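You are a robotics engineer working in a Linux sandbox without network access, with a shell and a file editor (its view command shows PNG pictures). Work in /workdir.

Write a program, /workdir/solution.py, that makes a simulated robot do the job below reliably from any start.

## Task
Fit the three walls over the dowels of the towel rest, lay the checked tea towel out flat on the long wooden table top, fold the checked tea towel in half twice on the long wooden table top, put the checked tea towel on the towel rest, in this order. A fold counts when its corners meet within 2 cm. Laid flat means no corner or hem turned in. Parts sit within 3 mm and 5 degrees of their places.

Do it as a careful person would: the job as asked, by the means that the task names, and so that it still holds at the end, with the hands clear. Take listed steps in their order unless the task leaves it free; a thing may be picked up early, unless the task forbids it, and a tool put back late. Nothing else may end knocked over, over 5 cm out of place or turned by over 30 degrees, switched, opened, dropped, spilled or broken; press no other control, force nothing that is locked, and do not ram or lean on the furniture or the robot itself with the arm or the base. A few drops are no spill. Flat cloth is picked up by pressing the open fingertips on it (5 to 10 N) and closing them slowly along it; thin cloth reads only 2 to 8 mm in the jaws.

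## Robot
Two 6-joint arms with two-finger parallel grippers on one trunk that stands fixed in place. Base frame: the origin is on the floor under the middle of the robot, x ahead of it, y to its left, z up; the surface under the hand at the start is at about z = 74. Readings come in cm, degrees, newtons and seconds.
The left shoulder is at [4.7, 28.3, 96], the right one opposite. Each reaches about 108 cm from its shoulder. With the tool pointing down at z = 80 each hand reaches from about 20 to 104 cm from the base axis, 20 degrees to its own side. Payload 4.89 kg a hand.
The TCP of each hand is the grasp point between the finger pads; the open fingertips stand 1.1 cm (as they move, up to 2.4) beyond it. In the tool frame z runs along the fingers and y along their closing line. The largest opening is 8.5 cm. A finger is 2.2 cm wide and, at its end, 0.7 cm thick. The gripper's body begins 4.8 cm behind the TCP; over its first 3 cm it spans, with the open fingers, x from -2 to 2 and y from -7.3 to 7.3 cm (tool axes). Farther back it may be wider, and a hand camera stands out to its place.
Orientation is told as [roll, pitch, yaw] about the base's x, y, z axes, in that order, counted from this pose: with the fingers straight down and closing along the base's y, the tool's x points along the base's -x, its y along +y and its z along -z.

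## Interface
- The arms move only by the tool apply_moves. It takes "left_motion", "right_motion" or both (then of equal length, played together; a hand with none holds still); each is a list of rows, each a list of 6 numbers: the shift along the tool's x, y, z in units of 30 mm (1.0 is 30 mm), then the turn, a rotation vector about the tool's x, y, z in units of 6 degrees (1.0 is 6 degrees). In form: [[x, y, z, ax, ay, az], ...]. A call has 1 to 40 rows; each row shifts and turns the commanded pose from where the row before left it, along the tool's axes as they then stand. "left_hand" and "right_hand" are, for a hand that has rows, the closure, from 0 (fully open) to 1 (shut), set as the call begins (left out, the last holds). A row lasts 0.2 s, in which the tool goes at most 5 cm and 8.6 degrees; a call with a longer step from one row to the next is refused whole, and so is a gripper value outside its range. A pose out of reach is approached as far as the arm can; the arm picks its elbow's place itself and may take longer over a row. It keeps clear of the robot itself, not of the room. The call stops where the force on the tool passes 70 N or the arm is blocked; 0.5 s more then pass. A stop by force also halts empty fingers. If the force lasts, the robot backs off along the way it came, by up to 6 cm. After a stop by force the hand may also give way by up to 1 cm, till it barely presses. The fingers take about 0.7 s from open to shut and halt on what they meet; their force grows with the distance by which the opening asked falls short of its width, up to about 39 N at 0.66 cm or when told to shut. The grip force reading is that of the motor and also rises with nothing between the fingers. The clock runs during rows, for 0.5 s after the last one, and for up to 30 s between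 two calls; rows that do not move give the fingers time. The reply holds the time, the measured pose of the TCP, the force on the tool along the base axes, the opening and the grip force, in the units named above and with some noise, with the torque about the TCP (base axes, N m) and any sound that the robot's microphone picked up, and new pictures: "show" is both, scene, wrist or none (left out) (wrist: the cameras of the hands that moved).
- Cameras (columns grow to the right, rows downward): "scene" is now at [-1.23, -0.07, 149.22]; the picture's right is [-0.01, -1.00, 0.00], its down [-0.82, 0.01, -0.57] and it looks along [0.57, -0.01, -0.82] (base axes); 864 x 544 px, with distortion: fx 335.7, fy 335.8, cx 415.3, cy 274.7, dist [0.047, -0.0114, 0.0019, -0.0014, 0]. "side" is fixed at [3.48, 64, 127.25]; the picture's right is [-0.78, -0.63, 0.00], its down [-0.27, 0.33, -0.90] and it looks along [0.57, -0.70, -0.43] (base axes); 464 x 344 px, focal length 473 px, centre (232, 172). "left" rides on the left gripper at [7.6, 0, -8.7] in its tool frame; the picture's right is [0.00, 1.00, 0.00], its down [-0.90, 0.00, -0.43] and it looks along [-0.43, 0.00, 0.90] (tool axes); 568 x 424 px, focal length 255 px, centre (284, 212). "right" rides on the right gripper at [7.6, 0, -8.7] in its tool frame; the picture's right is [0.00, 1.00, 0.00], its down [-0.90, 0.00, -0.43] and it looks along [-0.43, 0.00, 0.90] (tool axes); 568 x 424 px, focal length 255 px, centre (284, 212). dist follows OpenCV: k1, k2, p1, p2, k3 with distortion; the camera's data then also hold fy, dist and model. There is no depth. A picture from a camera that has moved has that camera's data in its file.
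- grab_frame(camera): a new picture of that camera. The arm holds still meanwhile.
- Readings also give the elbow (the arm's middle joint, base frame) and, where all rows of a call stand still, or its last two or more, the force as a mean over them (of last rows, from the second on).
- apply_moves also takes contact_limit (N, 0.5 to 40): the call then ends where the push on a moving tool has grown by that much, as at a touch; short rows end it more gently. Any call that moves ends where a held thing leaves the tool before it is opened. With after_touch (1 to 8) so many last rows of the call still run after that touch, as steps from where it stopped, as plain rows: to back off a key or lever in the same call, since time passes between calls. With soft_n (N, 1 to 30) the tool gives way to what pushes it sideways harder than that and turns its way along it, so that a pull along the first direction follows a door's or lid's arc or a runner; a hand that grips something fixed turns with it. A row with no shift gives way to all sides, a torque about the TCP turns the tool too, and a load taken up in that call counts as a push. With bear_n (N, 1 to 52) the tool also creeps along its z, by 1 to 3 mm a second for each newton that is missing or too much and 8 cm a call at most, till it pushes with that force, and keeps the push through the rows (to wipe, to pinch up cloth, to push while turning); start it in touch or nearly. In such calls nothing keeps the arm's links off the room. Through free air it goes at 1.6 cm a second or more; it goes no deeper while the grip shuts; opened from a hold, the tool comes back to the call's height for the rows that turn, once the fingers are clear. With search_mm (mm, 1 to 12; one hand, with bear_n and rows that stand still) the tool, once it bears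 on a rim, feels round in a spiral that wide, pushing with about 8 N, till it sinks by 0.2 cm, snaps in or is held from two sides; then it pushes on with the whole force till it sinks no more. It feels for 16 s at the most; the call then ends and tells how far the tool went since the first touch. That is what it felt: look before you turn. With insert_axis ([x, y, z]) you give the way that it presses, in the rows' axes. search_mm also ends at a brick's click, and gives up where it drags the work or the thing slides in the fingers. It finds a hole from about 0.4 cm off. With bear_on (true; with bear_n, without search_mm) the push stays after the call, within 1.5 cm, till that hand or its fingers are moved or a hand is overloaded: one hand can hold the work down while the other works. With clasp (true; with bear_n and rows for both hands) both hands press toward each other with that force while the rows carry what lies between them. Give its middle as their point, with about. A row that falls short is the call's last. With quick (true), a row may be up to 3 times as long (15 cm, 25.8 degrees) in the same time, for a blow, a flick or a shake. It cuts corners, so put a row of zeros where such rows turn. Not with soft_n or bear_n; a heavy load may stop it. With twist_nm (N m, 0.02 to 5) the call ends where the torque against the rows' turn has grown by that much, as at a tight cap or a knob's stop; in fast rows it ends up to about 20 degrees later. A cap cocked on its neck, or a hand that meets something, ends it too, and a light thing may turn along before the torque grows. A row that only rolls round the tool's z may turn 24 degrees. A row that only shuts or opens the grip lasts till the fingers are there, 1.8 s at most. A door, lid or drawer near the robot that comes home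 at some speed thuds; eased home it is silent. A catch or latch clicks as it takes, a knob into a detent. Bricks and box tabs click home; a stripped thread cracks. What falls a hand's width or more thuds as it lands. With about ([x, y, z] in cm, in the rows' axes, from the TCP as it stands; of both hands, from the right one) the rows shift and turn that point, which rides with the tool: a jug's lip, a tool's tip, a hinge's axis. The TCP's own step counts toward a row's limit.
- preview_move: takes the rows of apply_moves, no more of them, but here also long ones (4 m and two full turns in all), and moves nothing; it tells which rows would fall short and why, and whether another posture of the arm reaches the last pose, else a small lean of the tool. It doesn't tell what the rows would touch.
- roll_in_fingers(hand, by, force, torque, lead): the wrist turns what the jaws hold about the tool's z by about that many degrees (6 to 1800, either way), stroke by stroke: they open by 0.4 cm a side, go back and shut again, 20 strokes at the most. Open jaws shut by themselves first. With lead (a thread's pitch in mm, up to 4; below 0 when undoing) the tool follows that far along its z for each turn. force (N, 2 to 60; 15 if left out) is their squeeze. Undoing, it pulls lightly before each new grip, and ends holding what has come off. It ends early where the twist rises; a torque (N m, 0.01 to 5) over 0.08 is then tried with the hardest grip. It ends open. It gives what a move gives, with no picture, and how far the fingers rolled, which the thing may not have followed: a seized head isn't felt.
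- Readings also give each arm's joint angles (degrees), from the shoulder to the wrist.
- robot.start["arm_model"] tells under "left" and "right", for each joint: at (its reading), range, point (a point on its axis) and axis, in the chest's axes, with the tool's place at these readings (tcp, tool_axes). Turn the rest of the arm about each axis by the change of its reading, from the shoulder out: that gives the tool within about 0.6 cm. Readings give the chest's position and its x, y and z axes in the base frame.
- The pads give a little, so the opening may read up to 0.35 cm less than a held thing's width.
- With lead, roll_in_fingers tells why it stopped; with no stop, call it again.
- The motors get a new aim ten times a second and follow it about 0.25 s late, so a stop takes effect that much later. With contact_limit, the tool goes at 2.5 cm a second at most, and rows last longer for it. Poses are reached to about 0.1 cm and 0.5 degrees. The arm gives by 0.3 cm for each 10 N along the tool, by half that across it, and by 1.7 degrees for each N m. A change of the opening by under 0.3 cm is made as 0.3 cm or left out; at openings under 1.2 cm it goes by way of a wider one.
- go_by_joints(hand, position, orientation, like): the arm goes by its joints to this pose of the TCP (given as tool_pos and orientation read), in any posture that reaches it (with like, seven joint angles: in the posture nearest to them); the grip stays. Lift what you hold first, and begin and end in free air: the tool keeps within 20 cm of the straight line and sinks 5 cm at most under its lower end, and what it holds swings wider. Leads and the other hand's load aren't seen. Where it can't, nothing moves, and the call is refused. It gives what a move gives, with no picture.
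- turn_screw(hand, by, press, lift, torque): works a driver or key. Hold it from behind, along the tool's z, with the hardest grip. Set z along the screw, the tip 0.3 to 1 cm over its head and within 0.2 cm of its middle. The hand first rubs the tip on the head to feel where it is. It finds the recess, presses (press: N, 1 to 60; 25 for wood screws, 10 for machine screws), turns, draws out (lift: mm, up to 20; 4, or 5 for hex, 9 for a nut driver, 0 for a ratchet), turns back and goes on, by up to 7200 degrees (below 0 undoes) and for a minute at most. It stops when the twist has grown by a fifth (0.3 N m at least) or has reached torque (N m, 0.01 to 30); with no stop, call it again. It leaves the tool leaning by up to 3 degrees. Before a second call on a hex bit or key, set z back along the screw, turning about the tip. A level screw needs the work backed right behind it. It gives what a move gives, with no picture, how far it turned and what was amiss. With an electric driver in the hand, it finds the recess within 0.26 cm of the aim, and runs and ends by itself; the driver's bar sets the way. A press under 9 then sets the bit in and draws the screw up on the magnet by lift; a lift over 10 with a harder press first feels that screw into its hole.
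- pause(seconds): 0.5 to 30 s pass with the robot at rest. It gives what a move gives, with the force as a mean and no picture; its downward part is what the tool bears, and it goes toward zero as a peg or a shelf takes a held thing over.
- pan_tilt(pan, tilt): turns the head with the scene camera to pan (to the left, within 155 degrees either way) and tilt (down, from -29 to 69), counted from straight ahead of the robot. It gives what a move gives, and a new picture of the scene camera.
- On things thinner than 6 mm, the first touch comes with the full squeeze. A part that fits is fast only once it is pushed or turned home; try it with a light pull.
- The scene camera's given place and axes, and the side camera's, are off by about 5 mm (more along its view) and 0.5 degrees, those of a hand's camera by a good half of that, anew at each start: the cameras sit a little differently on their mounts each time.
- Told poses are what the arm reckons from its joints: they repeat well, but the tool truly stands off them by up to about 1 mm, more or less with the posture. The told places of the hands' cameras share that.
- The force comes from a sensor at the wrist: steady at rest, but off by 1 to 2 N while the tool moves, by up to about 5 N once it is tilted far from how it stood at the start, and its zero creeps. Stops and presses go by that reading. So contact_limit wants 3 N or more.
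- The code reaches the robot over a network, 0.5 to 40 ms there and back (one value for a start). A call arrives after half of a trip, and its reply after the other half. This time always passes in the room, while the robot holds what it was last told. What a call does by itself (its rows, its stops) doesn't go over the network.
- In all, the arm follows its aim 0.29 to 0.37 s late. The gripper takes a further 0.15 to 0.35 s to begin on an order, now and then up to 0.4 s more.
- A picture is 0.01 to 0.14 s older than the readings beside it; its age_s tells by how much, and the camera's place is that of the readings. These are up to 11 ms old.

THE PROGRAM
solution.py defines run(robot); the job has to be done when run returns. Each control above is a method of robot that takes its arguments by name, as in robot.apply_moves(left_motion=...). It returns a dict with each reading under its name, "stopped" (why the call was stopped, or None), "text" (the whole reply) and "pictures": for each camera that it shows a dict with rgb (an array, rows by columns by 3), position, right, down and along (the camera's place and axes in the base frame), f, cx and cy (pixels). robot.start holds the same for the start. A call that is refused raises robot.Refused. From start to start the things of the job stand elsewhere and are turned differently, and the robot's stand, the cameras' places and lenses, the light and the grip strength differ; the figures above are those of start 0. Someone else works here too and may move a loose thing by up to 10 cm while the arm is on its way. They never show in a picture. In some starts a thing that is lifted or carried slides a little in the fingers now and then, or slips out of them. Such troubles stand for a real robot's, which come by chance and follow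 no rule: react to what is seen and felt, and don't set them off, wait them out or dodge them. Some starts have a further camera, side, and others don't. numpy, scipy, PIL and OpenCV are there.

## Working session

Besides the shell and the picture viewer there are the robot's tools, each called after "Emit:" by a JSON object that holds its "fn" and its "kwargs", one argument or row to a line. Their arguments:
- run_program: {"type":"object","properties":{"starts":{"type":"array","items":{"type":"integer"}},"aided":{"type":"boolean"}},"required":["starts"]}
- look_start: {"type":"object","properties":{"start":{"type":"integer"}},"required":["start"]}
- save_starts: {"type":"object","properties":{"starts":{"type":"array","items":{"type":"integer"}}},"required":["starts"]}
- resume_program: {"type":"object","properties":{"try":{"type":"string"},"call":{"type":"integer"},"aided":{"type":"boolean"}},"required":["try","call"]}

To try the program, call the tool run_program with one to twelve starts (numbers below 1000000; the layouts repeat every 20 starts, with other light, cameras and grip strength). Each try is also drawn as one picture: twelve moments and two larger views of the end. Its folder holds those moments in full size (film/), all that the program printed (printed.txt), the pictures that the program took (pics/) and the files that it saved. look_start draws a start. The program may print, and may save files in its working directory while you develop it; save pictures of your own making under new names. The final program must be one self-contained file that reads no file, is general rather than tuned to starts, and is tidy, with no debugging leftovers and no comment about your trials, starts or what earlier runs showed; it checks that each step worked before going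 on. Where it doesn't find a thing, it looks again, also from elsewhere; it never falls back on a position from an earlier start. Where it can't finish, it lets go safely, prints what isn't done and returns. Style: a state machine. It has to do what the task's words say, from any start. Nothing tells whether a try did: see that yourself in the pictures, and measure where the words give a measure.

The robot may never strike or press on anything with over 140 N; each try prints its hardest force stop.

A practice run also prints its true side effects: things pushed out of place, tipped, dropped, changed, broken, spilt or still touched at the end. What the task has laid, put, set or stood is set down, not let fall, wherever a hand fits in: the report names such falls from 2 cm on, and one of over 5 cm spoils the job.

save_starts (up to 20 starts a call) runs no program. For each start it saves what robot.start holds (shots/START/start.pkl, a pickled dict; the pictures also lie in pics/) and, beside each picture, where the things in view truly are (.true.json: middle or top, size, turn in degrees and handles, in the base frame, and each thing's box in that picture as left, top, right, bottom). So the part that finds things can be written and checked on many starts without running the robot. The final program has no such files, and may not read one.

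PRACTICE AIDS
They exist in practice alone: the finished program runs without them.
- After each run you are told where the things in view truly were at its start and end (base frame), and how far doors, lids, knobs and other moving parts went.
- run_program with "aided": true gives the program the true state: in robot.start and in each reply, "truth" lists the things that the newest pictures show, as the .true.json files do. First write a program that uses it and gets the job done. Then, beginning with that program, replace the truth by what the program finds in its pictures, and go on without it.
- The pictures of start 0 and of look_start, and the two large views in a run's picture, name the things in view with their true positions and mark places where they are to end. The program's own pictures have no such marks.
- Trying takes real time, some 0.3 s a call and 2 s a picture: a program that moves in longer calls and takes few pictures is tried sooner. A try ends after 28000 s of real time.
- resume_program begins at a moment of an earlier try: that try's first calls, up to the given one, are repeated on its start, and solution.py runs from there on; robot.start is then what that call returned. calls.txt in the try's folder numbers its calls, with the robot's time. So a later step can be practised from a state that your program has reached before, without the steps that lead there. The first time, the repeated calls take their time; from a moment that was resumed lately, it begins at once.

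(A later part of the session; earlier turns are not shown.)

```bash
cd /workdir && sed -n 1,420p dev/cloth.py
```

```text
# ---------------------------------------------------------------- handling the towel

PRESS = 7.0
STROKE = 5.0
EMPTY = 0.1
SURE_GRIP = 0.17
DRAG = 6.0
HANG_LEVEL = TABLE + 56.0
TRAIL = heading(66)
# How layered cloth is taken along a line: its thickness; where the right hand pinches, from the line's closed end;
# the line's height at its open end, what it is shortened by and its slope when raised; how far from the open end
# and how wide the left hand grips; and how far under the line each hand's fingertips then lie.
Ridge = collections.namedtuple("Ridge", "thickness pinch_at height shortening slope along opening depths")
MIDDLE_RIDGE = Ridge(0.0, (0.3, 0.0), 1.2, 0.0, 42.0, 3.6, 5.4, {"right": 2.3, "left": 2.8})
CREASE_RIDGE = Ridge(0.5, (1.1, -0.5), 1.0, 1.2, 45.0, 5.0, 6.5, {"right": 2.0, "left": 2.8})


class Folder:
    """Lays the towel out beside the rest, folds it and puts it on the rest."""

    def __init__(self, rig, rest, edge):
        self.rig, self.rest, self.edge = rig, rest, edge
        near = np.clip(edge + 9, 35, 54)
        self.middle = np.array([near + TOWEL[1] / 2, rest[1] + 20 + TOWEL[0] / 2])
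        self.far = edge + 42
        self.last_seen = None
        self.trailing = -1

    # ---- looking

    def level_at(self, point):
        return PLATE_TOP if off_plate(self.rest, point) < 0 else TABLE

    def search(self):
        """Where the towel is, as the head sees it or else a hand."""
        rig = self.rig
        rig.travel(PARKING, **jaws(HANDS, FULL_OPENING))
        lookouts = [("left", y) for y in (40, 10)] + [("right", y) for y in (-20, -50)]
        for camera, y in [("scene", 0)] + lookouts:
            if camera in HANDS:
                rig.travel(dict(PARKING, **{camera: pose_at((self.edge + 20, y), TABLE + 42)}))
            outline = Outline(rig.look(camera), (self.edge + 26, 5), (70, 130))
            if outline.area > 100:
                return outline.points.mean(0)
        raise Setback("the towel was not found")

    def survey(self):
        """The whole towel as a hand sees it from above."""
        rig = self.rig
        for height in (41, 41, 47, 47):
            over = self.search() if self.last_seen is None else self.last_seen
            hand, other = HANDS if over[1] > self.rest[1] + 12 else HANDS[::-1]
            rig.park(other)
            eye = pose_at((max(over[0], 36), over[1]), TABLE + height)
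            eye[:2] -= 0.55 * height * across(np.radians(rig.behind_tip(hand, eye)[4:]))
            rig.travel({hand: eye}, **jaws([hand], FULL_OPENING))
            outline = Outline(rig.look(hand, ABOVE_FINGERS), over, 90, self.level_at(over) + 0.3)
            self.last_seen = (outline.points.min(0) + outline.points.max(0)) / 2 if outline.area > 100 else None
            sketch("survey", outline, rig)  # DEV
            if self.last_seen is not None and outline.whole:
                return outline
        self.last_seen = None
        raise Setback("the towel was not seen whole")

    # ---- gripping

    def press(self, hands, force):
        """Lowers the fingertips until they bear on what is under them."""
        for rows in (7, 4, 4, 4):
            hovering = [hand for hand in hands if self.rig.force(hand)[2] < 0.6 * force]
            if hovering:
                self.rig.hold(hovering, rows, bear_n=force)

    def pinch(self, tips, opening, steps=1, hovering=()):
        """Presses the open fingertips down at these poses and shuts them; returns the hands that got nothing.

        The hovering hands have bare table under their fingertips, and shut just above it.
        """
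        rig, pressing = self.rig, [hand for hand in tips if hand not in hovering]
        rig.glide({hand: raised(tip, 0.8) for hand, tip in tips.items()}, 14.0, **jaws(tips, opening))
        for hand in hovering:
            rig.settle(hand, rig.behind_tip(hand, raised(tips[hand], 0.18)))
            rig.hold([hand], **jaws([hand], 0))
        if pressing:
            self.press(pressing, PRESS)
            for width in np.linspace(opening, 0, steps + 1)[1:]:
                if rig.hold(pressing, bear_n=PRESS, **jaws(pressing, width)):
                    raise Setback("the fingers jammed on the table")
        rig.move({hand: raised(rig.pose(hand), 2) for hand in tips}, 8.0, **jaws(tips, 0))
        note("   pinched", opening, hovering, [(h, rig.opening(h), rig.now[h + "_grasp_force"]) for h in tips])  # DEV
        return [hand for hand in tips if rig.opening(hand) < SURE_GRIP]

    def corner_close_by(self, hand, point, inward, leeway=4.0):
        """Looks again at a corner under a hand; returns its place, its direction into the cloth and the outline."""
        close = Outline(self.rig.look(hand, ABOVE_FINGERS), point, 20, self.level_at(point) + 0.3)
        seen, direction = close.tip(-heading(inward), close.around(point, leeway + 1))
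        sketch("close", close, self.rig, [(seen, direction)])  # DEV
        if np.linalg.norm(seen - point) > leeway:
            raise Setback("the towel is not where it was seen")
        return seen, wrap(direction, near=inward), close

    def take_corners(self, corners, inset=1.9, opening=4.9):
        """Takes corners (hand -> point, direction into the cloth, direction that it will have) along their middles.

        Returns for each hand the yaw at which the cloth leaves it in that later direction.
        """
        rig, turns, aims = self.rig, {}, {}
        for hand, (point, inward, later) in corners.items():
            inward = wrap(inward, near=later)
            midway = (inward + later) / 2
            turns[hand] = wrap(midway, 180, rig.azimuth(hand, point) - 30 * SIDE[hand]) - midway
            aims[hand] = (point, inward)
        for attempt in range(3):
            rig.travel({hand: pose_at(point + inset * heading(inward), TABLE + 12, inward + turns[hand])
                        for hand, (point, inward) in aims.items()}, **jaws(aims, FULL_OPENING))
            tips, hovering, width = {}, [], opening + 0.5 * attempt
            for hand in aims:
                point, inward, close = self.corner_close_by(hand, *aims[hand])
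                aims[hand] = (point, inward)
                depth = inset + 0.5 * attempt
                tips[hand] = pose_at(point + depth * heading(inward), self.level_at(point), inward + turns[hand])
                if not close.covers(placed([*point, inward], [[depth + 1, -width / 2], [depth + 1, width / 2]])).any():
                    hovering.append(hand)
            aims = {hand: aims[hand] for hand in self.pinch(tips, width, hovering=hovering)}
            if not aims:
                return {hand: later + turns[hand] for hand, (_, _, later) in corners.items()}
        raise Setback("a corner would not come into the fingers")

    def hem_grip(self, hand, corner, turn, side):
        """The fingertips' pose that pinches up a ridge along a long hem, from a close look at its corner."""
        corner, _, close = self.corner_close_by(hand, corner, turn - SIDE[hand] * (90 + 45 * side))
        frame, inward = np.append(corner, turn + close.grid_turn(corner, 8.0, turn)), -np.array([side, SIDE[hand]])
        depth, along = (seen_from(frame, close.points[close.around(corner, 10.0)]) * inward).T
        hem = depth[np.abs(along - 3.5) < 1.5].min()
        rim = max(along[np.abs(depth - hem - inside) < 0.5].min() for inside in (2.7, 6.7))
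        tip = pose_at(placed(frame, inward * [hem + 4.8, rim + 0.9]), TABLE, frame[2] - 90 * SIDE[hand])
        sketch("close", close, self.rig, [(tip, frame[2])])  # DEV
        return corner, tip

    def take_hem(self, sheet, side):
        """Takes the near (side -1) or far (1) hem at both its ends."""
        turn = sheet.frame[2]
        corners = {hand: point for hand, (point, _) in sheet.edge_tips(side).items()}
        for attempt in range(3):
            self.rig.travel({hand: pose_at(point - 4 * side * heading(turn), TABLE + 12, turn - 90 * SIDE[hand])
                             for hand, point in corners.items()}, **jaws(corners, FULL_OPENING))
            tips = {}
            for hand in corners:
                corners[hand], tips[hand] = self.hem_grip(hand, corners[hand], turn, side)
            corners = {hand: corners[hand] for hand in self.pinch(tips, 5.1 + 0.4 * attempt, steps=2)}
            if not corners:
                return
        raise Setback("the hem would not come into the fingers")

    def holds(self, hand):
        return EMPTY < self.rig.opening(hand) < 2.0

    def check_hold(self, hands=HANDS):
        if not all(self.holds(hand) for hand in hands):
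            raise Setback("the towel slipped out of the fingers")

    def shake(self, hands, swing=4.0):
        """Flicks the hanging cloth to and fro, which throws turned-in hems and corners open."""
        rig = self.rig
        rig.play({hand: [shifted(rig.pose(hand), (by, 0)) for by in (swing, -swing) * 3 + (0,)] for hand in hands}, quick=True)
        self.check_hold(hands)

    def let_go(self, hands, opening, away=(0, 0)):
        rig = self.rig
        rig.hold(hands, **jaws(hands, opening))
        clear = {hand: raised(shifted(rig.tip(hand), away), 2.5) for hand in hands}
        rig.glide({hand: [tip, pose_at(tip, tip[2] + 11, tip[3])] for hand, tip in clear.items()}, 14.0)

    def put_down(self):
        """Sets whatever the hands still hold of the towel down on the table and lets go."""
        rig = self.rig
        self.last_seen = None
        lifted = [hand for hand in HANDS if self.holds(hand) and rig.tip(hand)[2] > TABLE + 4]
        idle = [hand for hand in HANDS if hand not in lifted]
        if idle:
            rig.hold(idle, **jaws(idle, 5.5))
            rig.travel({hand: PARKING[hand] for hand in idle})
        if lifted:
            here = np.mean([rig.tip(hand) for hand in lifted], axis=0)
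            shift = np.r_[self.middle + [3, 0] - here[:2], 0, 0, 0, 0]
            rig.glide({hand: [raised(rig.tip(hand), max(TABLE + 35 - here[2], 0)),
                              pose_at(rig.tip(hand) + shift, TABLE + 35, rig.tip(hand)[3]),
                              pose_at(rig.tip(hand) + shift, TABLE + 3, rig.tip(hand)[3])] for hand in lifted}, 14.0)
            self.let_go(lifted, 5.5)

    # ---- two hands on one edge

    def span(self):
        return np.linalg.norm((self.rig.tip("left") - self.rig.tip("right"))[:3])

    def line(self):
        """The direction from the right hand to the left."""
        return bearing(self.rig.tip("left") - self.rig.tip("right"))

    def carry(self, waypoints, line, yaws, span, speed, lean=(0.0, 0.0)):
        """Takes the middle between the hands through waypoints (x, y, z); the lean comes in over the last two."""
        shares = np.clip(np.arange(len(waypoints)) - len(waypoints) + 3, 0, 2) / 2
        self.rig.glide({hand: [pose_at(np.asarray(point[:2]) + SIDE[hand] * span / 2 * heading(line), point[2],
                                       yaws[hand], share * np.asarray(lean))
                               for point, share in zip(waypoints, shares)] for hand in HANDS}, speed)
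        self.check_hold()

    def stretch(self, most):
        """Draws the hands apart until the cloth between them is taut; returns how far apart they then are."""
        rig = self.rig
        pull = np.r_[heading(self.line()) * (most - self.span()) / 2, 0, 0, 0, 0]
        rig.move({hand: rig.pose(hand) + SIDE[hand] * pull for hand in HANDS}, 2.4, contact_limit=3)
        note("   stretched", self.span(), rig.force("left"), rig.force("right"))  # DEV
        self.check_hold()
        return self.span()

    @staticmethod
    def hang_point(end, direction, drop, drag=DRAG):
        """Where the hands begin so that cloth which hangs by drop ends laid out behind the point end."""
        return np.append(end - (drop + drag) * direction, TABLE + drop + 3)

    def lay(self, end, direction, drop, line, yaws, span, drag=DRAG, last=((3, 3), (0, 0.4)), lean=(0.0, 0.0)):
        """Lets the hanging cloth touch down, drags it straight and lays it out behind the hands."""
        way = ((drop + drag, drop + 1), (drop - 4, drop - 4)) + last
        self.rig.hold(HANDS, 3)
        if drop > 22.5: snap("settled", self.rig, HANDS)  # DEV
        if drop < 21: report("   hanging %s %s" % (self.rig.force("left"), self.rig.force("right")), self.rig)  # DEV
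        self.carry([np.append(end - back * direction, TABLE + height) for back, height in way], line, yaws, span, 9.0, lean)

    # ---- laying the towel flat

    def handiest_tip(self, outline):
        """The sharpest tip of a heap that the left hand gets at."""
        def awkwardness(tip):
            point, inward = tip
            grip = point + 2.5 * heading(inward)
            return (outline.around(point, 4.0).mean() * outline.area
                    + 10 * max(6.0 - abs(off_plate(self.rest, grip)), 0) + 10 * max(self.edge + 5 - grip[0], 0)
                    + 10 * max(35 - grip[0], 0) + 3 * max(-self.rig.slack("left", pose_at(grip, TABLE + 12)), 0))

        return min((outline.tip(heading(angle)) for angle in range(0, 360, 20)), key=awkwardness)

    def hang_and_drag(self, yaw, way):
        """Lifts what the left hand holds clear of the table, shakes it and drags it through points (x, y, height)."""
        rig = self.rig
        over = pose_at((self.drag_lane() + 2, self.middle[1] - 2), HANG_LEVEL, yaw)
        rig.glide({"left": [pose_at((3 * rig.tip("left") + over) / 4, TABLE + 22, yaw), over]}, 20.0)
        self.check_hold(["left"])
        self.shake(["left"])
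        rig.glide({"left": pose_at(way[0], HANG_LEVEL, yaw)}, 14.0)
        rig.hold(["left"], 3)
        rig.glide({"left": [pose_at(point, TABLE + point[2], yaw) for point in way]}, 15.0)
        self.check_hold(["left"])

    def draw_out(self, tip, inset):
        """Lifts the towel by a tip and drags it, which leaves a corner trailing."""
        point, inward = tip
        self.rig.park("right", None if point[1] > -8 else RIGHT_ASIDE)
        yaw = self.take_corners({"left": (point, inward, inward)}, inset, 5.0)["left"]
        centre = np.array([self.drag_lane() + 2, self.middle[1] + 1])
        self.hang_and_drag(yaw, [np.append(centre + by * TRAIL, height) for by, height in ((22, 50), (-22, 12), (-22, 3))])
        self.let_go(["left"], 5.5)
        self.last_seen = centre - 5 * TRAIL

    def drag_lane(self):
        return max(self.edge + 19, 45)

    def lay_diagonal(self, outline):
        """Hangs the towel by its trailing corner, takes the opposite one and lays it down doubled over."""
        rig = self.rig
        x, y = self.drag_lane(), self.middle[1]
        yaws = self.take_corners({"left": (*outline.tip(TRAIL), -90)})
        self.hang_and_drag(yaws["left"], [(x, y - 21, 52), (x, y + 18, 24)])
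        rig.travel({"right": pose_at((x, y - 12), TABLE + 26, 90)}, **jaws(["right"], FULL_OPENING))
        tail = Outline(rig.look("right", ABOVE_FINGERS), (x, y - 10), 50)
        sketch("tail", tail, rig, [tail.tip([0, -1])])  # DEV
        yaws.update(self.take_corners({"right": (*tail.tip([0, -1]), 90)}))
        end, back = self.middle - [TOWEL[1] / 2, -1], np.array([-1.0, 0])
        self.carry([np.append(self.middle + [0, 1], TABLE + 28)], 90, yaws, min(self.span(), 38), 16.0)
        span = self.stretch(np.linalg.norm(TOWEL) - 1)
        self.shake(HANDS)
        self.carry([self.hang_point(end, back, 24)], 90, yaws, min(span - 1.5, 48), 12.0)
        self.lay(end, back, 24, 90, yaws, min(span - 1.5, 48))
        self.let_go(HANDS, 5.5)
        self.last_seen = end + [12, 0]
        return span

    def open_out(self, outline):
        """Takes the upper flap of the doubled towel by its long edge and lays the towel out from it."""
        right, left = outline.tip([0, -1]), outline.tip([0, 1])
        along = unit(left[0] - right[0])
        outward, centre = -across(along), (left[0] + right[0]) / 2
        side = np.sign(outline.grid_turn(centre + 9 * outward, 6.0, bearing(along)))
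        flap = outline.tip(outward + 0.2 * side * -along, (outline.points - centre) @ along * -side > -2)
        note("   flap", outline.grid_turn(centre + 9 * outward, 6.0, bearing(along)), flap, (flap[0] - centre) @ outward)  # DEV
        if (flap[0] - centre) @ outward < 14:
            raise Setback("the towel shows no free flap")
        corners = {"left": left, "right": flap} if side > 0 else {"left": flap, "right": right}
        yaws = self.take_corners({hand: (*corners[hand], -135 * SIDE[hand]) for hand in HANDS})
        self.lay_out(1, yaws, TOWEL[0], TOWEL[1] - 1.0, 2.0, ((3, 3), (0, 0.4)))
        self.let_go(HANDS, 5.5)

    def lay_out(self, way, yaws, width, drop, ahead, last, lean=(0.0, 0.0)):
        """Hangs the towel taut by the long edge that the hands hold, shakes it and lays it out, away from the robot
        (way 1) or toward it (-1), leaving room for what will lie ahead of the hands. Returns their goal and span."""
        near = max(self.edge + 1, 27) if way > 0 else max(self.edge + 5, 33.5)
        far = np.clip(min(self.far + 1, 86), near + TOWEL[1] + 6, near + TOWEL[1] + 12)
        start, hem = (near, far)[::way]
        end, direction = np.array([hem - way * ahead, self.middle[1]]), np.array([way, 0.0])
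        drag = abs(end[0] - start) - drop
        here = (self.rig.tip("left") + self.rig.tip("right"))[:2] / 2
        over = np.array([self.drag_lane() + 2, self.middle[1]])
        self.carry([np.append((here + over) / 2, TABLE + 20), np.append(over, TABLE + drop + 5)], 90, yaws,
                   min(self.span() - 1.5, 39), 16.0)
        span = self.stretch(width) - 0.4
        self.shake(HANDS, 6.0)
        self.carry([self.hang_point(end, direction, drop, drag)], 90, yaws, span, 12.0)
        self.lay(end, direction, drop, 90, yaws, span, drag, last, lean)
        self.last_seen, self.trailing = np.array([hem - way * TOWEL[1] / 2, end[1]]), -way
        return end, span

    def lay_again(self, sheet, side):
        """Lays the towel out anew from a long edge. The strip beyond the fingers is set down pointing ahead;
        the ridge by which the towel was held stays behind it as a pleat."""
        direction = np.array([side, 0.0])
        yaws, ahead = {hand: -90.0 * SIDE[hand] for hand in HANDS}, lean_toward(direction, 45)
        self.take_hem(sheet, side)
        end, span = self.lay_out(side, yaws, TOWEL[0] - 1.3, TOWEL[1] - 7.0, 6.0, ((7, 9), (0, 5)), ahead)
        for forward, height in ((-2.3, 1.7), (1.5, 1.4)):
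            self.carry([np.append(end + forward * direction, TABLE + height)], 90, yaws, span, 6.0, ahead)
        sideview("down", self.rig)  # DEV
        self.let_go(HANDS, 2.0, -2.5 * direction)

    def pull_apart(self, sheet, sides, length, beyond):
        """Draws two corners (hand -> near or far side) apart under the fingertips, this far beyond their due distance."""
        rig, turn = self.rig, sheet.frame[2]
        inward = {hand: turn - SIDE[hand] * (90 + 45 * sides[hand]) for hand in HANDS}
        yaws = {hand: wrap(inward[hand], 180) for hand in HANDS}
        corners = {hand: sheet.edge_tips(sides[hand])[hand][0] for hand in HANDS}
        leans = {hand: rig.cramped_lean(hand, corners[hand]) for hand in HANDS}
        rig.travel({hand: pose_at(corners[hand], TABLE + 12, yaws[hand], leans[hand]) for hand in HANDS},
                   **jaws(HANDS, FULL_OPENING))
        corners = {hand: self.corner_close_by(hand, corners[hand], inward[hand], 5.5)[0] for hand in HANDS}
        line = corners["left"] - corners["right"]
        pull = (max(length - np.linalg.norm(line), 0) + beyond) / 2 * unit(line)
        drift = 0.75 * sum(sides.values()) * heading(turn)
        drift[1] += np.clip(3.0 - off_plate(self.rest, corners["right"] + drift - pull), 0, 4)
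        rig.glide({hand: [pose_at(corners[hand] + 2.3 * heading(inward[hand]), TABLE + height, yaws[hand], leans[hand])
                          for height in (6, 1.0)] for hand in HANDS}, 10.0, **jaws(HANDS, 0.5))
        self.press(HANDS, STROKE)
        rig.move({hand: shifted(rig.pose(hand), drift + SIDE[hand] * pull) for hand in HANDS}, 2.5, bear_n=STROKE)
        note("   smoothed", float(length - np.linalg.norm(line)), rig.force("left"), rig.force("right"))  # DEV
        rig.move({hand: [raised(rig.pose(hand), by) for by in (1, 9)] for hand in HANDS}, (5.0, 12.0))

    def pull_diagonals(self, sheet):
        """Opens pleats across the towel; the fingertips slide on over the corners and press them flat."""
        for side in (-1, 1):
            self.pull_apart(sheet, {"left": side, "right": -side}, np.linalg.norm(TOWEL), 3.2)

    def pull_hems(self, sheet):
        """Takes the slack out of both long hems."""
        for side in (-self.trailing, self.trailing):
            self.pull_apart(sheet, {"left": side, "right": side}, TOWEL[0], 1.5)

    # ---- folding

    def check_unmoved(self, hand, sheet):
        """Looks whether the towel under a hand still lies as it was surveyed."""
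        close = Outline(self.rig.look(hand, ABOVE_FINGERS), self.rig.tip(hand), 30, TABLE + 0.5)
        sketch("unmoved", close, self.rig)  # DEV
        if not close.agrees_with(sheet.outline):
            raise Setback("the towel is not where it was seen")

    def fold_across(self, sheet):
        """Pinches up the middles of both long edges, so that the halves hang together, and lays them down."""
        rig = self.rig
        near, far = sheet.on_middle_line([-1, 0]), sheet.on_middle_line([1, 0])
        line = bearing(far - near)
        tips = {"right": pose_at(near + 0.9 * heading(line), TABLE, line),
                "left": pose_at(far - 0.9 * heading(line), TABLE, line)}
        rig.travel({hand: raised(tip, 10) for hand, tip in tips.items()}, **jaws(HANDS, FULL_OPENING))
        for hand in HANDS:
            self.check_unmoved(hand, sheet)
        if self.pinch(tips, 4.4, steps=2):
            raise Setback("the middle of the towel did not come into the fingers")
        yaws, span, drop = {hand: 0.0 for hand in HANDS}, max(self.span(), TOWEL[1] - 2.1), TOWEL[0] / 2 - 2.3
        end, direction = self.middle - [0, TOWEL[0] / 2 - 3], np.array([0, -1.0])
        self.carry([np.append((near + far) / 2, TABLE + 0.6 * drop), self.hang_point(end, direction, drop, drag=9)],
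                   0, yaws, span, 9.0)
        self.lay(end, direction, drop, 0, yaws, span, 9, ((3, 3), (0, 0.6)))
        self.let_go(HANDS, 3.0, 1.5 * direction)
        self.last_seen = end + [0, 9]

    def take_ridge(self, sheet, closed_end, open_end, ridge):
        """Pinches a line across the layers at its closed end and raises that, so that they stand together as a
        tent; then grips the tent from both sides near its open end and brings the line level."""
        rig = self.rig
        inward, line = unit(closed_end - open_end), bearing(open_end - closed_end)
        yaws = {"right": line, "left": line - 180}
        pivot = np.append(open_end + 0.5 * inward, TABLE + ridge.height)
        length = np.linalg.norm(closed_end - open_end) - 0.5 - ridge.shortening

        def on_ridge(hand, along, below, slope):
            out, up = np.append(inward, 0), np.array([0, 0, 1.0])
            cos, sin = heading(slope)
            point = pivot + along * (cos * out + sin * up) + below * (sin * out - cos * up)
            return pose_at(point, point[2], yaws[hand], lean_toward(inward, slope))

        grip = pose_at(closed_end + placed([0, 0, line], ridge.pinch_at), TABLE + ridge.thickness, line)
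        rig.travel({"right": raised(grip, 10), "left": on_ridge("left", 1.0, -9, ridge.slope)},
                   **jaws(["right"], FULL_OPENING))
        self.check_unmoved("right", sheet)
        if self.pinch({"right": grip}, 4.5, steps=2):
            raise Setback("the crease did not come into the fingers")
        rig.glide({"right": [on_ridge("right", length, ridge.depths["right"], slope)
                             for slope in np.linspace(10, ridge.slope, 5)]}, 10.0)
        self.check_hold(["right"])
        rig.glide({"left": [on_ridge("left", ridge.along, below, ridge.slope) for below in (-4, ridge.depths["left"])]},
```

```bash
cd /workdir && sed -n 420,470p dev/cloth.py; cat dev/clothvis.py; cat dev/devtools.py; cat dev/lg.py dev/pairs.py dev/cz.py dev/folds.py
```

```text
        rig.glide({"left": [on_ridge("left", ridge.along, below, ridge.slope) for below in (-4, ridge.depths["left"])]},
                  8.0, **jaws(["left"], ridge.opening))
        report("   tent", rig, "left")  # DEV
        for width in (2.5, 0):
            rig.hold(["left"], **jaws(["left"], width))
        note("   squeezed", rig.opening("left"), rig.now["left_grasp_force"])  # DEV
        self.check_hold()
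        rig.glide({hand: [raised(on_ridge(hand, along, ridge.depths[hand], slope),
                                 length * (heading(ridge.slope)[1] - heading(slope)[1]))
                          for slope in np.linspace(ridge.slope, 0, 6)[1:]]
                   for hand, along in (("right", length), ("left", ridge.along))}, 10.0)

    def fold_along(self, sheet):
        """Lifts the doubled towel along its middle and lays it down toward the robot."""
        self.take_ridge(sheet, sheet.on_side([0, -1]), sheet.on_side([0, 1]), MIDDLE_RIDGE)
        yaws, span, drop = {"right": 90.0, "left": -90.0}, self.span(), TOWEL[1] / 2 - 2.2
        direction = np.array([-1.0, 0])
        end = np.array([max(self.edge + 13, 46), self.middle[1] - 10])
        if end[0] + 23 > self.far:
            end += [5, 10]
        self.carry([self.hang_point(end - 5 * direction, direction, drop)], 90, yaws, span, 9.0)
        self.lay(end - 5 * direction, direction, drop, 90, yaws, span, last=((3, 3), (0, 1.2)))
        for back, speed in ((4, 9.0), (0, 5.0)):
            self.carry([np.append(end - back * direction, TABLE + 1.2)], 90, yaws, span, speed, lean_toward(-direction, 45))
        self.let_go(HANDS, 1.5, 2.5 * direction)
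        self.last_seen = end + [6, 0]

    def put_on_rest(self, sheet):
        """Takes the folded towel by its last crease and lays it between the rest's walls."""
        turn, reach = sheet.frame[2], sheet.size[1] / 2 - 2
        closed_end, open_end = (sheet.on_side([-1, 0], side * reach) + placed([0, 0, turn], [0.5, -2 * side])
                                for side in (1, -1))
        self.take_ridge(sheet, closed_end, open_end, CREASE_RIDGE)
        span, start = self.span(), (self.rig.tip("left") + self.rig.tip("right"))[:2] / 2
        self.carry([np.append(start + 12 * heading(turn), TABLE + 20)], turn + 90,
                   {hand: turn - 90 * SIDE[hand] for hand in HANDS}, span, 9.0)
        turn = wrap(self.rest[2] + 90, 180)
        yaws, away = {hand: turn - 90 * SIDE[hand] for hand in HANDS}, heading(turn)
        centre = placed(self.rest, [0, -0.8])
        end = placed([*centre, turn], [-5.0, (CREASE_RIDGE.pinch_at[0] - CREASE_RIDGE.along - 0.5) / 2])
        back, low = (20.7, 14.2) if across(heading(self.rest[2])) @ away > 0 else (19.3, 12.8)
        way = [np.append(end + back * away, PLATE_TOP + height) for back, height in
               ((back + 0.3, 18.8), (back, low), (back - 7.5, low - 2.9), (6, 2.8), (4, 1.3), (0, 1.3))]
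        self.carry(way[:1], turn + 90, yaws, span, 12.0)
        self.rig.hold(HANDS, 3)
        report("   over", self.rig, "right")  # DEV
        self.carry(way[1:-1], turn + 90, yaws, span, 9.0, lean_toward(away, 22))
        self.carry(way[-1:], turn + 90, yaws, span, 5.0, lean_toward(away, 22))
        self.let_go(HANDS, 3.5, -1.5 * away)
        self.last_seen = centre


# ---------------------------------------------------------------- seeing the towel

TOWEL = np.array([44.5, 29.6])
# The outlines (along x, along y) of the towel when flat, folded once and folded twice.
FLAT, HALF, QUARTER = np.array([29.0, 43.8]), np.array([29.3, 22.0]), np.array([14.9, 22.0])
HEM_TURNED_IN, DOG_EARED, PUCKERED, OPEN = range(4)


class Outline:
    """The towel as a view shows it on a level: the largest patch of red squares and the lines between them."""

    def __init__(self, view, middle, size, z=TABLE + 0.3):
        self.plan = plan = Plan(view, middle, size, 0.2, z)
        table = table_tints(Plan(view, view.on_level([view.middle], z)[0], 100, 1.0, z))
        red, yellow, bright = tints(plan.rgb, 0.7)
        self.red = plan.opened(plan.seen & (bright > 2.8) & (red - yellow - table[0] + table[1] > 0.48), 0.6)
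        labels, count = ndimage.label(cv2.dilate(self.red.astype(np.uint8), plan.disc(2.2)))
        patch = labels == 1 + np.argmax(ndimage.sum(self.red, labels, range(1, max(count, 1) + 1)))
        self.mask = ndimage.binary_fill_holes(plan.closed(self.red & patch, 2.2))
        self.points = plan.place(np.argwhere(self.mask)[:, ::-1])
        self.area = len(self.points) * plan.step ** 2
        self.whole = not (patch & ~ndimage.binary_erosion(plan.seen)).any()

    def tip(self, outward, among=None):
        """The point that lies farthest in a direction, and the direction from it into the cloth."""
        points = self.points if among is None else self.points[among]
        if not len(points):
            raise Setback("the towel is not where it was seen")
        reach = points @ unit(outward)
        point = points[reach > reach.max() - 0.15].mean(0)
        around = self.points[np.linalg.norm(self.points - point, axis=1) < 4.5]
        return point, bearing(around.mean(0) - point)

    def around(self, point, radius):
        return np.linalg.norm(self.points - point, axis=1) < radius

    def covers(self, points):
        return self.plan.sample(self.mask, points) > 0.5

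    def is_blunt(self, tip):
        return self.around(tip, 4.0).sum() * self.plan.step ** 2 > 17

    def corner_state(self, tip):
        """How a corner lies, by its angle and by the small red square between its hems."""
        labels = ndimage.label(self.red & self.mask)[0][self.mask]
        nearest = np.argmin(np.linalg.norm(self.points - tip, axis=1) + 99 * (labels == 0))
        square = np.sum(labels == labels[nearest]) * self.plan.step ** 2
        return HEM_TURNED_IN if square > 4.8 else DOG_EARED if self.is_blunt(tip) else PUCKERED if square < 1.8 else OPEN

    def agrees_with(self, earlier):
        """Whether the cloth lies as in an earlier outline, wherever this one shows it."""
        plan = self.plan
        lit = ndimage.binary_erosion(plan.seen & (tints(plan.rgb)[2] > 3.5), plan.disc(2.0))
        return not plan.opened(lit & (self.mask != earlier.covers(plan.places())), 1.6).any()

    def grid_turn(self, point, radius, direction):
        """The direction of the white lines around a point, against a direction: from -45 to 45."""
        shade = cv2.GaussianBlur(self.red.astype(np.float32), (0, 0), 1.5)
        slope = cv2.Sobel(shade, cv2.CV_32F, 1, 0) + 1j * cv2.Sobel(shade, cv2.CV_32F, 0, 1)
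        slope = slope[self.mask][self.around(point, radius)]
        return wrap(np.degrees(np.angle(np.sum(slope ** 4))) / 4 - direction, 90)


class Sheet:
    """The rectangle round an outline. Its own x runs about along the base's, whichever side is longer."""

    def __init__(self, outline):
        self.outline = outline
        turn = wrap(cv2.minAreaRect(outline.points.astype(np.float32))[2], 90)
        local = placed([0, 0, -turn], outline.points)
        low, high = np.percentile(local, [0.5, 99.5], axis=0)
        self.size = (high - low) / 0.99 + outline.plan.step
        self.frame = np.append(placed([0, 0, turn], (low + high) / 2), turn)
        self.tips = [outline.tip(placed([0, 0, turn], quadrant)) for quadrant in QUADRANTS]
        self.corners = np.array([point for point, _ in self.tips])
        depth = ndimage.distance_transform_edt(~outline.mask) * outline.plan.step
        ends = QUADRANTS * self.size / 2
        self.dent = max(outline.plan.sample(depth, placed(self.frame, np.linspace(a, b, 40))).max()
                        for a, b in zip(ends, np.roll(ends, 1, axis=0)))

    def measures(self, size, under, over, dent):
        """Whether the outline fills a rectangle of this size."""
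        return bool((self.size > size - under).all() and (self.size < size + over).all() and self.dent < dent)

    def edge_tips(self, side):
        """The corners of the near (side -1) or far (1) edge, for each hand the one on its side."""
        return {"right": self.tips[0 if side < 0 else 1], "left": self.tips[3 if side < 0 else 2]}

    def corner_states(self, side):
        return [self.outline.corner_state(point) for point, _ in self.edge_tips(side).values()]

    def narrowest(self):
        """The length of the shorter of the two sides that run from near to far."""
        return np.linalg.norm(self.corners[[0, 3]] - self.corners[[1, 2]], axis=1).min()

    def shows_long_edge(self, side):
        """Whether the towel lies roughly open, with a long edge on the near (side -1) or far (1) side."""
        (right, _), (left, _) = self.edge_tips(side).values()
        return 37 < np.linalg.norm(left - right) < 46 and self.outline.area > 750

    def on_side(self, outward, along=0.0):
        """The point of the outline on one side (a unit vector in the sheet's frame), this far from its middle."""
        local = placed([0, 0, -self.frame[2]], self.outline.points - self.frame[:2])
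        strip = np.abs(local @ across(outward) - along) < 1.5
        return placed(self.frame, np.max(local[strip] @ outward) * np.asarray(outward) + along * across(outward))

    def on_middle_line(self, outward):
        """The point where the white line nearest to the middle of a side runs into that side."""
        end = self.on_side(outward)
        inward = -placed([0, 0, self.frame[2]], outward)
        offsets = np.arange(-2.4, 2.41, 0.1)
        grid = end + np.linspace(0.6, 4.5, 14)[:, None, None] * inward + offsets[:, None] * across(inward)
        redness = ndimage.uniform_filter1d(self.outline.plan.sample(self.outline.red, grid).mean(0), 9)
        return end + offsets[np.argmin(redness)] * across(inward)
import time as _time, pickle as _pickle
np.set_printoptions(precision=2, suppress=True, linewidth=220)
_LOG = open("log.txt", "w")
_T0 = _time.time()
_STATE = {"calls": 0, "t": 0.0}
def note(*a):
    print("[%4.0f|%5.1f]" % (_time.time() - _T0, _STATE["t"]), *[("%.2f" % x if isinstance(x, float) else x) for x in a], file=_LOG); _LOG.flush()
_TR = open("trace.txt", "w")
def trace(rig, control, arguments):
    n = rig.now; _STATE["t"] = n["time"]
    hs = [h for h in HANDS if h + "_motion" in arguments]
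    o = {k: v for k, v in arguments.items() if not k.endswith("motion")}
    print("%.1f" % n["time"], control, [len(arguments[h + "_motion"]) for h in hs], o, *["%s %s F%s w%.2f g%.0f" % (h[0], rig.pose(h), rig.force(h), rig.opening(h), n[h + "_grasp_force"]) for h in hs], n["stopped"] or "", n.get("sound", ""), file=_TR); _TR.flush()
    extra = [l for l in n["text"].split("\n") if not l.startswith(("time", "left", "right", "chest", "head"))]
    if extra: print("     ", extra, file=_TR)
def truth_of(rig, name="checked tea towel", camera="scene", key=None):
    r = rig.robot.grab_frame(camera=camera)
    t = [t for t in r.get("truth", []) if t["name"] == name and (key is None or key in t)]
    return t[0] if t else None
def corners_of(rig, tag, camera="scene"):
    t = truth_of(rig, camera=camera)
    if t is None and camera == "scene":
        t = truth_of(rig, camera="left")
    if t is None:
        note(tag, "no truth"); return None
    note(tag, t["own_corners"], t["lies_open"], t.get("top_z"))
    return np.array(t["own_corners"])

def patch_start(robot):
    if "left_tool_pos" not in robot.start:
        robot.start.update({k: v for k, v in robot.pause(seconds=0.5).items() if k not in robot.start})
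    if "arm_model" not in robot.start:
        robot.start["arm_model"] = {"left": {"point": [[6, 42, 0]]}, "right": {"point": [[6, -42, 0]]}}

_N = {"n": 0}
def report(tag, rig, camera="scene"):
    """truth of the towel, from a fresh picture"""
    if "truth" not in rig.robot.start: return None
    t = truth_of(rig, camera=camera)
    if t is None: note(tag, "no truth"); return None
    return tell(tag, t)
def tell(tag, t):
    K = np.array(t["own_corners"])
    note(tag, t["own_corners"], t["lies_open"], t.get("top_z"), "gaps", [round(float(np.linalg.norm(K[i] - K[j])), 1) for i, j in ((0, 1), (3, 2), (0, 3), (1, 2), (0, 2), (1, 3))])
    return K
_look = Rig.look
def _look2(self, camera, rows=None):
    r = self.robot.grab_frame(camera=camera)
    self.truth = r.get("truth", [])
    return View(r["pictures"][camera], self.fix[camera], rows)
Rig.look = _look2
def sketch(tag, outline, rig, tips=()):
    plan = outline.plan
    im = np.clip(plan.rgb, 0, 255).astype(np.uint8)[..., ::-1].copy()
    k = 3 if tag == "close" else 1
    im = cv2.resize(im, None, fx=k, fy=k, interpolation=cv2.INTER_LINEAR)
    P = lambda p: tuple(int(round(v)) for v in (plan.cell(p[:2]) + 0.5) * k - 0.5)
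    c, _ = cv2.findContours(cv2.resize(outline.mask.astype(np.uint8), None, fx=k, fy=k, interpolation=0), 0, 1)
    cv2.drawContours(im, c, -1, (0, 200, 0), 1)
    t = [t for t in getattr(rig, "truth", []) if t["name"] == "checked tea towel"]
    if t:
        for p in t[0]["own_corners"]: cv2.circle(im, P(np.array(p)), 3, (255, 0, 0), -1)
        if tag == "survey": tell("   seen", t[0])
    for p, d in tips: cv2.arrowedLine(im, P(p), P(p[:2] + 4 * heading(d)), (0, 255, 255), 1)
    if tag == "survey": im = im[65:-65, 65:-65]
    im = np.ascontiguousarray(np.rot90(im[::-1]))
    _N["n"] += 1
    cv2.putText(im, "%d %s %.0f" % (_N["n"], tag, _STATE["t"]), (3, 16), 0, 0.55, (0, 0, 0), 3); cv2.putText(im, "%d %s %.0f" % (_N["n"], tag, _STATE["t"]), (3, 16), 0, 0.55, (255, 255, 255), 1)
    cv2.imwrite("sk_%03d_%s.png" % (_N["n"], tag), im)
def keep(tag, joiner, view, close, wall, upright, standing):
    _N["n"] += 1
    truth = [t for t in getattr(joiner.rig, "truth", []) if "wall" in t["name"]]
    note("stray", wall.kind, wall.frame, "upright", [w.frame for w in upright], [(t["name"][0], t["centre"], t["yaw"], t["tilt"]) for t in truth])
    _pickle.dump(dict(view=view.picture, earlier=joiner.in_order[1].picture, close=close.picture, fix=joiner.rig.fix["right"], rest=joiner.frame, edge=joiner.edge, fitted=joiner.fitted, kind=wall.kind, standing=[(w.kind, w.holes) for w in standing], truth=truth), open("stray_%03d.pkl" % _N["n"], "wb"))
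    im = close.rgb[..., ::-1].copy()
    for w, c in [(wall, (0, 255, 0))] + [(u, (255, 0, 0)) for u in upright]:
        q = close.project(np.c_[w.spine()[[0, -1]], [TABLE + 2.6] * 2]).astype(int); cv2.line(im, tuple(q[0]), tuple(q[1]), c, 1)
    cv2.imwrite("sk_%03d_stray.png" % _N["n"], im)
def oops(e):
    if not isinstance(e, Setback):
        import traceback; note(traceback.format_exc())

def snap(tag, rig, hands):
    """the hanging cloth as the head sees it, drawn on its own plane"""
    if not SNAP: return
    r = rig.robot.grab_frame(camera="scene"); v = View(r["pictures"]["scene"])
    c = np.mean([rig.tip(h) for h in hands], axis=0)
    H = 38 if len(hands) == 2 else 60
    y, z = np.meshgrid(c[1] + np.arange(28, -28, -0.15), c[2] + np.arange(4, 4 - H, -0.15))
    px = v.project(np.dstack([np.full_like(y, c[0]), y, z])).astype(np.float32)
    im = cv2.remap(v.rgb, px[..., 0], px[..., 1], cv2.INTER_CUBIC)[..., ::-1].copy()
    t = [t for t in r.get("truth", []) if t["name"] == "checked tea towel"]
    if t:
        K = np.array(t[0]["own_corners"]); note("   snap", tag, (K - c[:3]).round(1).tolist())
        for q in v.project(K):
            d = np.linalg.norm(px - q, axis=-1); i, j = np.unravel_index(d.argmin(), d.shape); cv2.circle(im, (int(j), int(i)), 3, (255, 0, 0), -1)
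    _N["n"] += 1
    cv2.putText(im, "%d %s %.0f" % (_N["n"], tag, _STATE["t"]), (3, 16), 0, 0.55, (0, 0, 0), 3); cv2.putText(im, "%d %s %.0f" % (_N["n"], tag, _STATE["t"]), (3, 16), 0, 0.55, (255, 255, 255), 1)
    cv2.imwrite("sk_%03d_snap%d.png" % (_N["n"], len(hands)), im)
SNAP = True
VARIANT = [(30, 11, 4.6)]
PROFILE = [False]
def sideview(tag, rig):
    if not PROFILE[0]: return
    ims = [rig.robot.grab_frame(camera=h)["pictures"][h]["rgb"][60:330, 134:434, ::-1] for h in HANDS]
    im = np.vstack(ims).copy()
    _N["n"] += 1
    cv2.putText(im, "%d %s %.0f" % (_N["n"], tag, _STATE["t"]), (3, 16), 0, 0.55, (0, 0, 0), 3); cv2.putText(im, "%d %s %.0f" % (_N["n"], tag, _STATE["t"]), (3, 16), 0, 0.55, (255, 255, 255), 1)
    cv2.imwrite("sk_%03d_prof.png" % _N["n"], im)
import sys,re,glob
skip=('STATE survey','STATE check_','STATE locate','inspect','aim ','pressed','walls ','STATE fit_wall','STATE calibrate','calibrated','STATE put_towel','STATE put_wall','   then','   snap','hanging')
for d in sorted(glob.glob(f'/workdir/runs/{sys.argv[1]}_*')):
    if len(sys.argv)>2 and sys.argv[2]!='all' and d.split('start')[-1] not in sys.argv[2].split(','): continue
    print('==',d.split('/')[-1]); out=[]; last=''
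    for l in open(d+'/log.txt'):
        m=re.match(r'^\[ *(\d+)\| *(\d+)\.\d\] (.*)',l.rstrip())
        if not m: continue
        t,l=m.group(2),m.group(3)
        if any(l.startswith(s) or (s=='hanging' and s in l) for s in skip): continue
        l=re.sub(r' +',' ',l.replace("'",'').replace(', ',' ').replace('left','L').replace('right','R')).strip()
        if l.startswith('inserted'): l='ins%.1f'%float(re.findall(r'[-\d.]+',l)[2]); out[-1:]=[(out[-1] if out else '')+' '+l]; continue
        if l.startswith('seen'):
            v=re.search(r'\]\] ([\d.]+) ([\d.]+) gaps \[(.*)\]',l); g=sorted(map(float,v.group(3).split()))
            l='open %s'%v.group(1)+(' gaps %s'%g[:2] if g[1]<4 and g[2]>4 else ' MAXGAP %s'%g[-1] if g[-1]<6 else '')
        elif l.startswith('sheet'):
            n=list(map(float,re.findall(r'[-\d.]+',l))); l='%.1fx%.1f d%.1f'%tuple(n[:3])+(' a%.0f'%n[-1] if n[2]>2 else '')
        elif l.startswith('pinched'):
            l='p'+('h' if re.search(r'^pinched [\d.]+ \[[LR]',l) else '')+' '.join('%s%s'%(h,w) for h,w in re.findall(r'\(([LR]) ([\d.]+)',l))
        elif l.startswith('stretched'): l='span '+l.split()[1]
        elif l.startswith('smoothed'): l='slack '+l.split()[1]
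        elif l.startswith('flap'): l='flap %s %s'%(l.split()[1],l.split()[-1])
        elif l.startswith('tent'): continue
        if l.startswith(('STATE','SETBACK')):
            if l==last and 'survey' in l: continue
            out.append(t+' '+l.replace('STATE ','')[:130]); last=l
        elif out: out[-1]+=' | '+l[:150]
    print('\n'.join(out))
import sys,glob,re,cv2,numpy as np
sys.path.insert(0,'/workdir/dev')
from mont import mont
ims=[]
for d in sorted(glob.glob(f'/workdir/runs/{sys.argv[1]}*')):
    log=open(d+'/log.txt').read().split('\n')
    ev=[(float(re.match(r'\[ *\d+\| *([\d.]+)\]',l).group(1)),l) for l in log if re.match(r'\[ *\d+\| *([\d.]+)\]',l)]
    fs=sorted(glob.glob(d+'/sk_*'))
    sv=[f for f in fs if 'survey' in f]
    # states in order
    k=-1; last=None; seq=[]
    for t,l in ev:
        if 'STATE' in l and 'survey' not in l and 'check' not in l: last=l.split('STATE')[1].strip(); side=''
        if '   side ' in l: side=l.split('side')[1].split()[0]+' '+(l.split(']] ')[-1][:4] if ']] ' in l else '')
        if '   seen' in l:
            k+=1; seq.append((k,last,side))
    for k,last,side in seq:
        if last in sys.argv[2].split(',') and k<len(sv):
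            im=cv2.imread(sv[k]); h,w=im.shape[:2]
            im=cv2.resize(im[h//2-90:h//2+90,w//2-135:w//2+135],None,fx=1.33,fy=1.33,interpolation=cv2.INTER_CUBIC)
            txt=d[-2:]+' '+sv[k].split('_')[-2]+' '+last[:5]+' '+side
            cv2.putText(im,txt,(3,14),0,0.5,(0,0,0),3);cv2.putText(im,txt,(3,14),0,0.5,(255,255,255),1)
            ims.append(im)
a,b=(list(map(int,sys.argv[3].split(':'))) if len(sys.argv)>3 else (0,999))
print(len(ims))
mont('/workdir/v/a.png',5,360,ims[a:b])
import sys,re,glob,numpy as np,ast
for d in sys.argv[1:]:
    L=open(d+'/log.txt').read().split('\n'); out=[]; last=''
    for l in L:
        if 'STATE' in l and 'survey' not in l and 'check' not in l: last=l.split('STATE')[1].strip()
        m=re.search(r'seen (\[\[.*\]\]) ([\d.]+) ([\d.]+)',l)
        if m and last in ('open_out','lay_again','smooth','fold_across'):
            K=np.array(ast.literal_eval(m.group(1)))
            out.append('%s[%s]'%(last[:3],' '.join('%.1f%s'%(k[2]-74,'n' if k[0]<K[:,0].mean() else 'f') for k in K)))
    print(d[-3:],' '.join(out))
import sys,re,glob,numpy as np,ast
np.set_printoptions(precision=1,suppress=True,linewidth=200)
for d in sorted(sum([glob.glob(f'/workdir/runs/{r}_*') for r in sys.argv[1].split(',')],[])):
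    try: L=open(d+'/log.txt').read().split('\n')
    except: continue
    last=None; prev=None; pin=[]
    for l in L:
        if 'STATE' in l and 'survey' not in l and 'check' not in l:
            last=l.split('STATE')[1].strip(); pin=[]
            if last=='fold_across' and prev is not None: print(d.split('/')[-1],'flat z',prev[0][:,2]-74,'top',prev[2],'open',prev[1])
        if 'pinched' in l or 'squeezed' in l: pin+=re.findall(r"', ([\d.]+),",l) or [l.split()[-2]]
        m=re.search(r'seen (\[\[.*\]\]) ([\d.]+) ([\d.]+)',l)
        if m:
            K=np.array(ast.literal_eval(m.group(1))); prev=(K,m.group(2),m.group(3))
            if last=='fold_across':
                P=sorted([(np.linalg.norm(K[i]-K[j]),i,j) for i in range(4) for j in range(i)])[:2]
                print('     half ',[( (K[i]-K[j]).round(1).tolist(), (K[[i,j],2]-74).round(1).tolist()) for _,i,j in P],'top',m.group(3),pin); last=None
            elif last in('fold_along','put_on_rest'):
                o=np.argsort(K[:,2]); D=K[o]-K.mean(0)
                print('     %-5s'%last[-5:],'dx',D[:,0],'dy',D[:,1],'z',K[o,2]-74,'max3 %.1f max2 %.1f'%(max(np.linalg.norm(a-b) for a in K for b in K),max(np.linalg.norm((a-b)[:2]) for a in K for b in K)),'top',m.group(3),pin); last=None
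```

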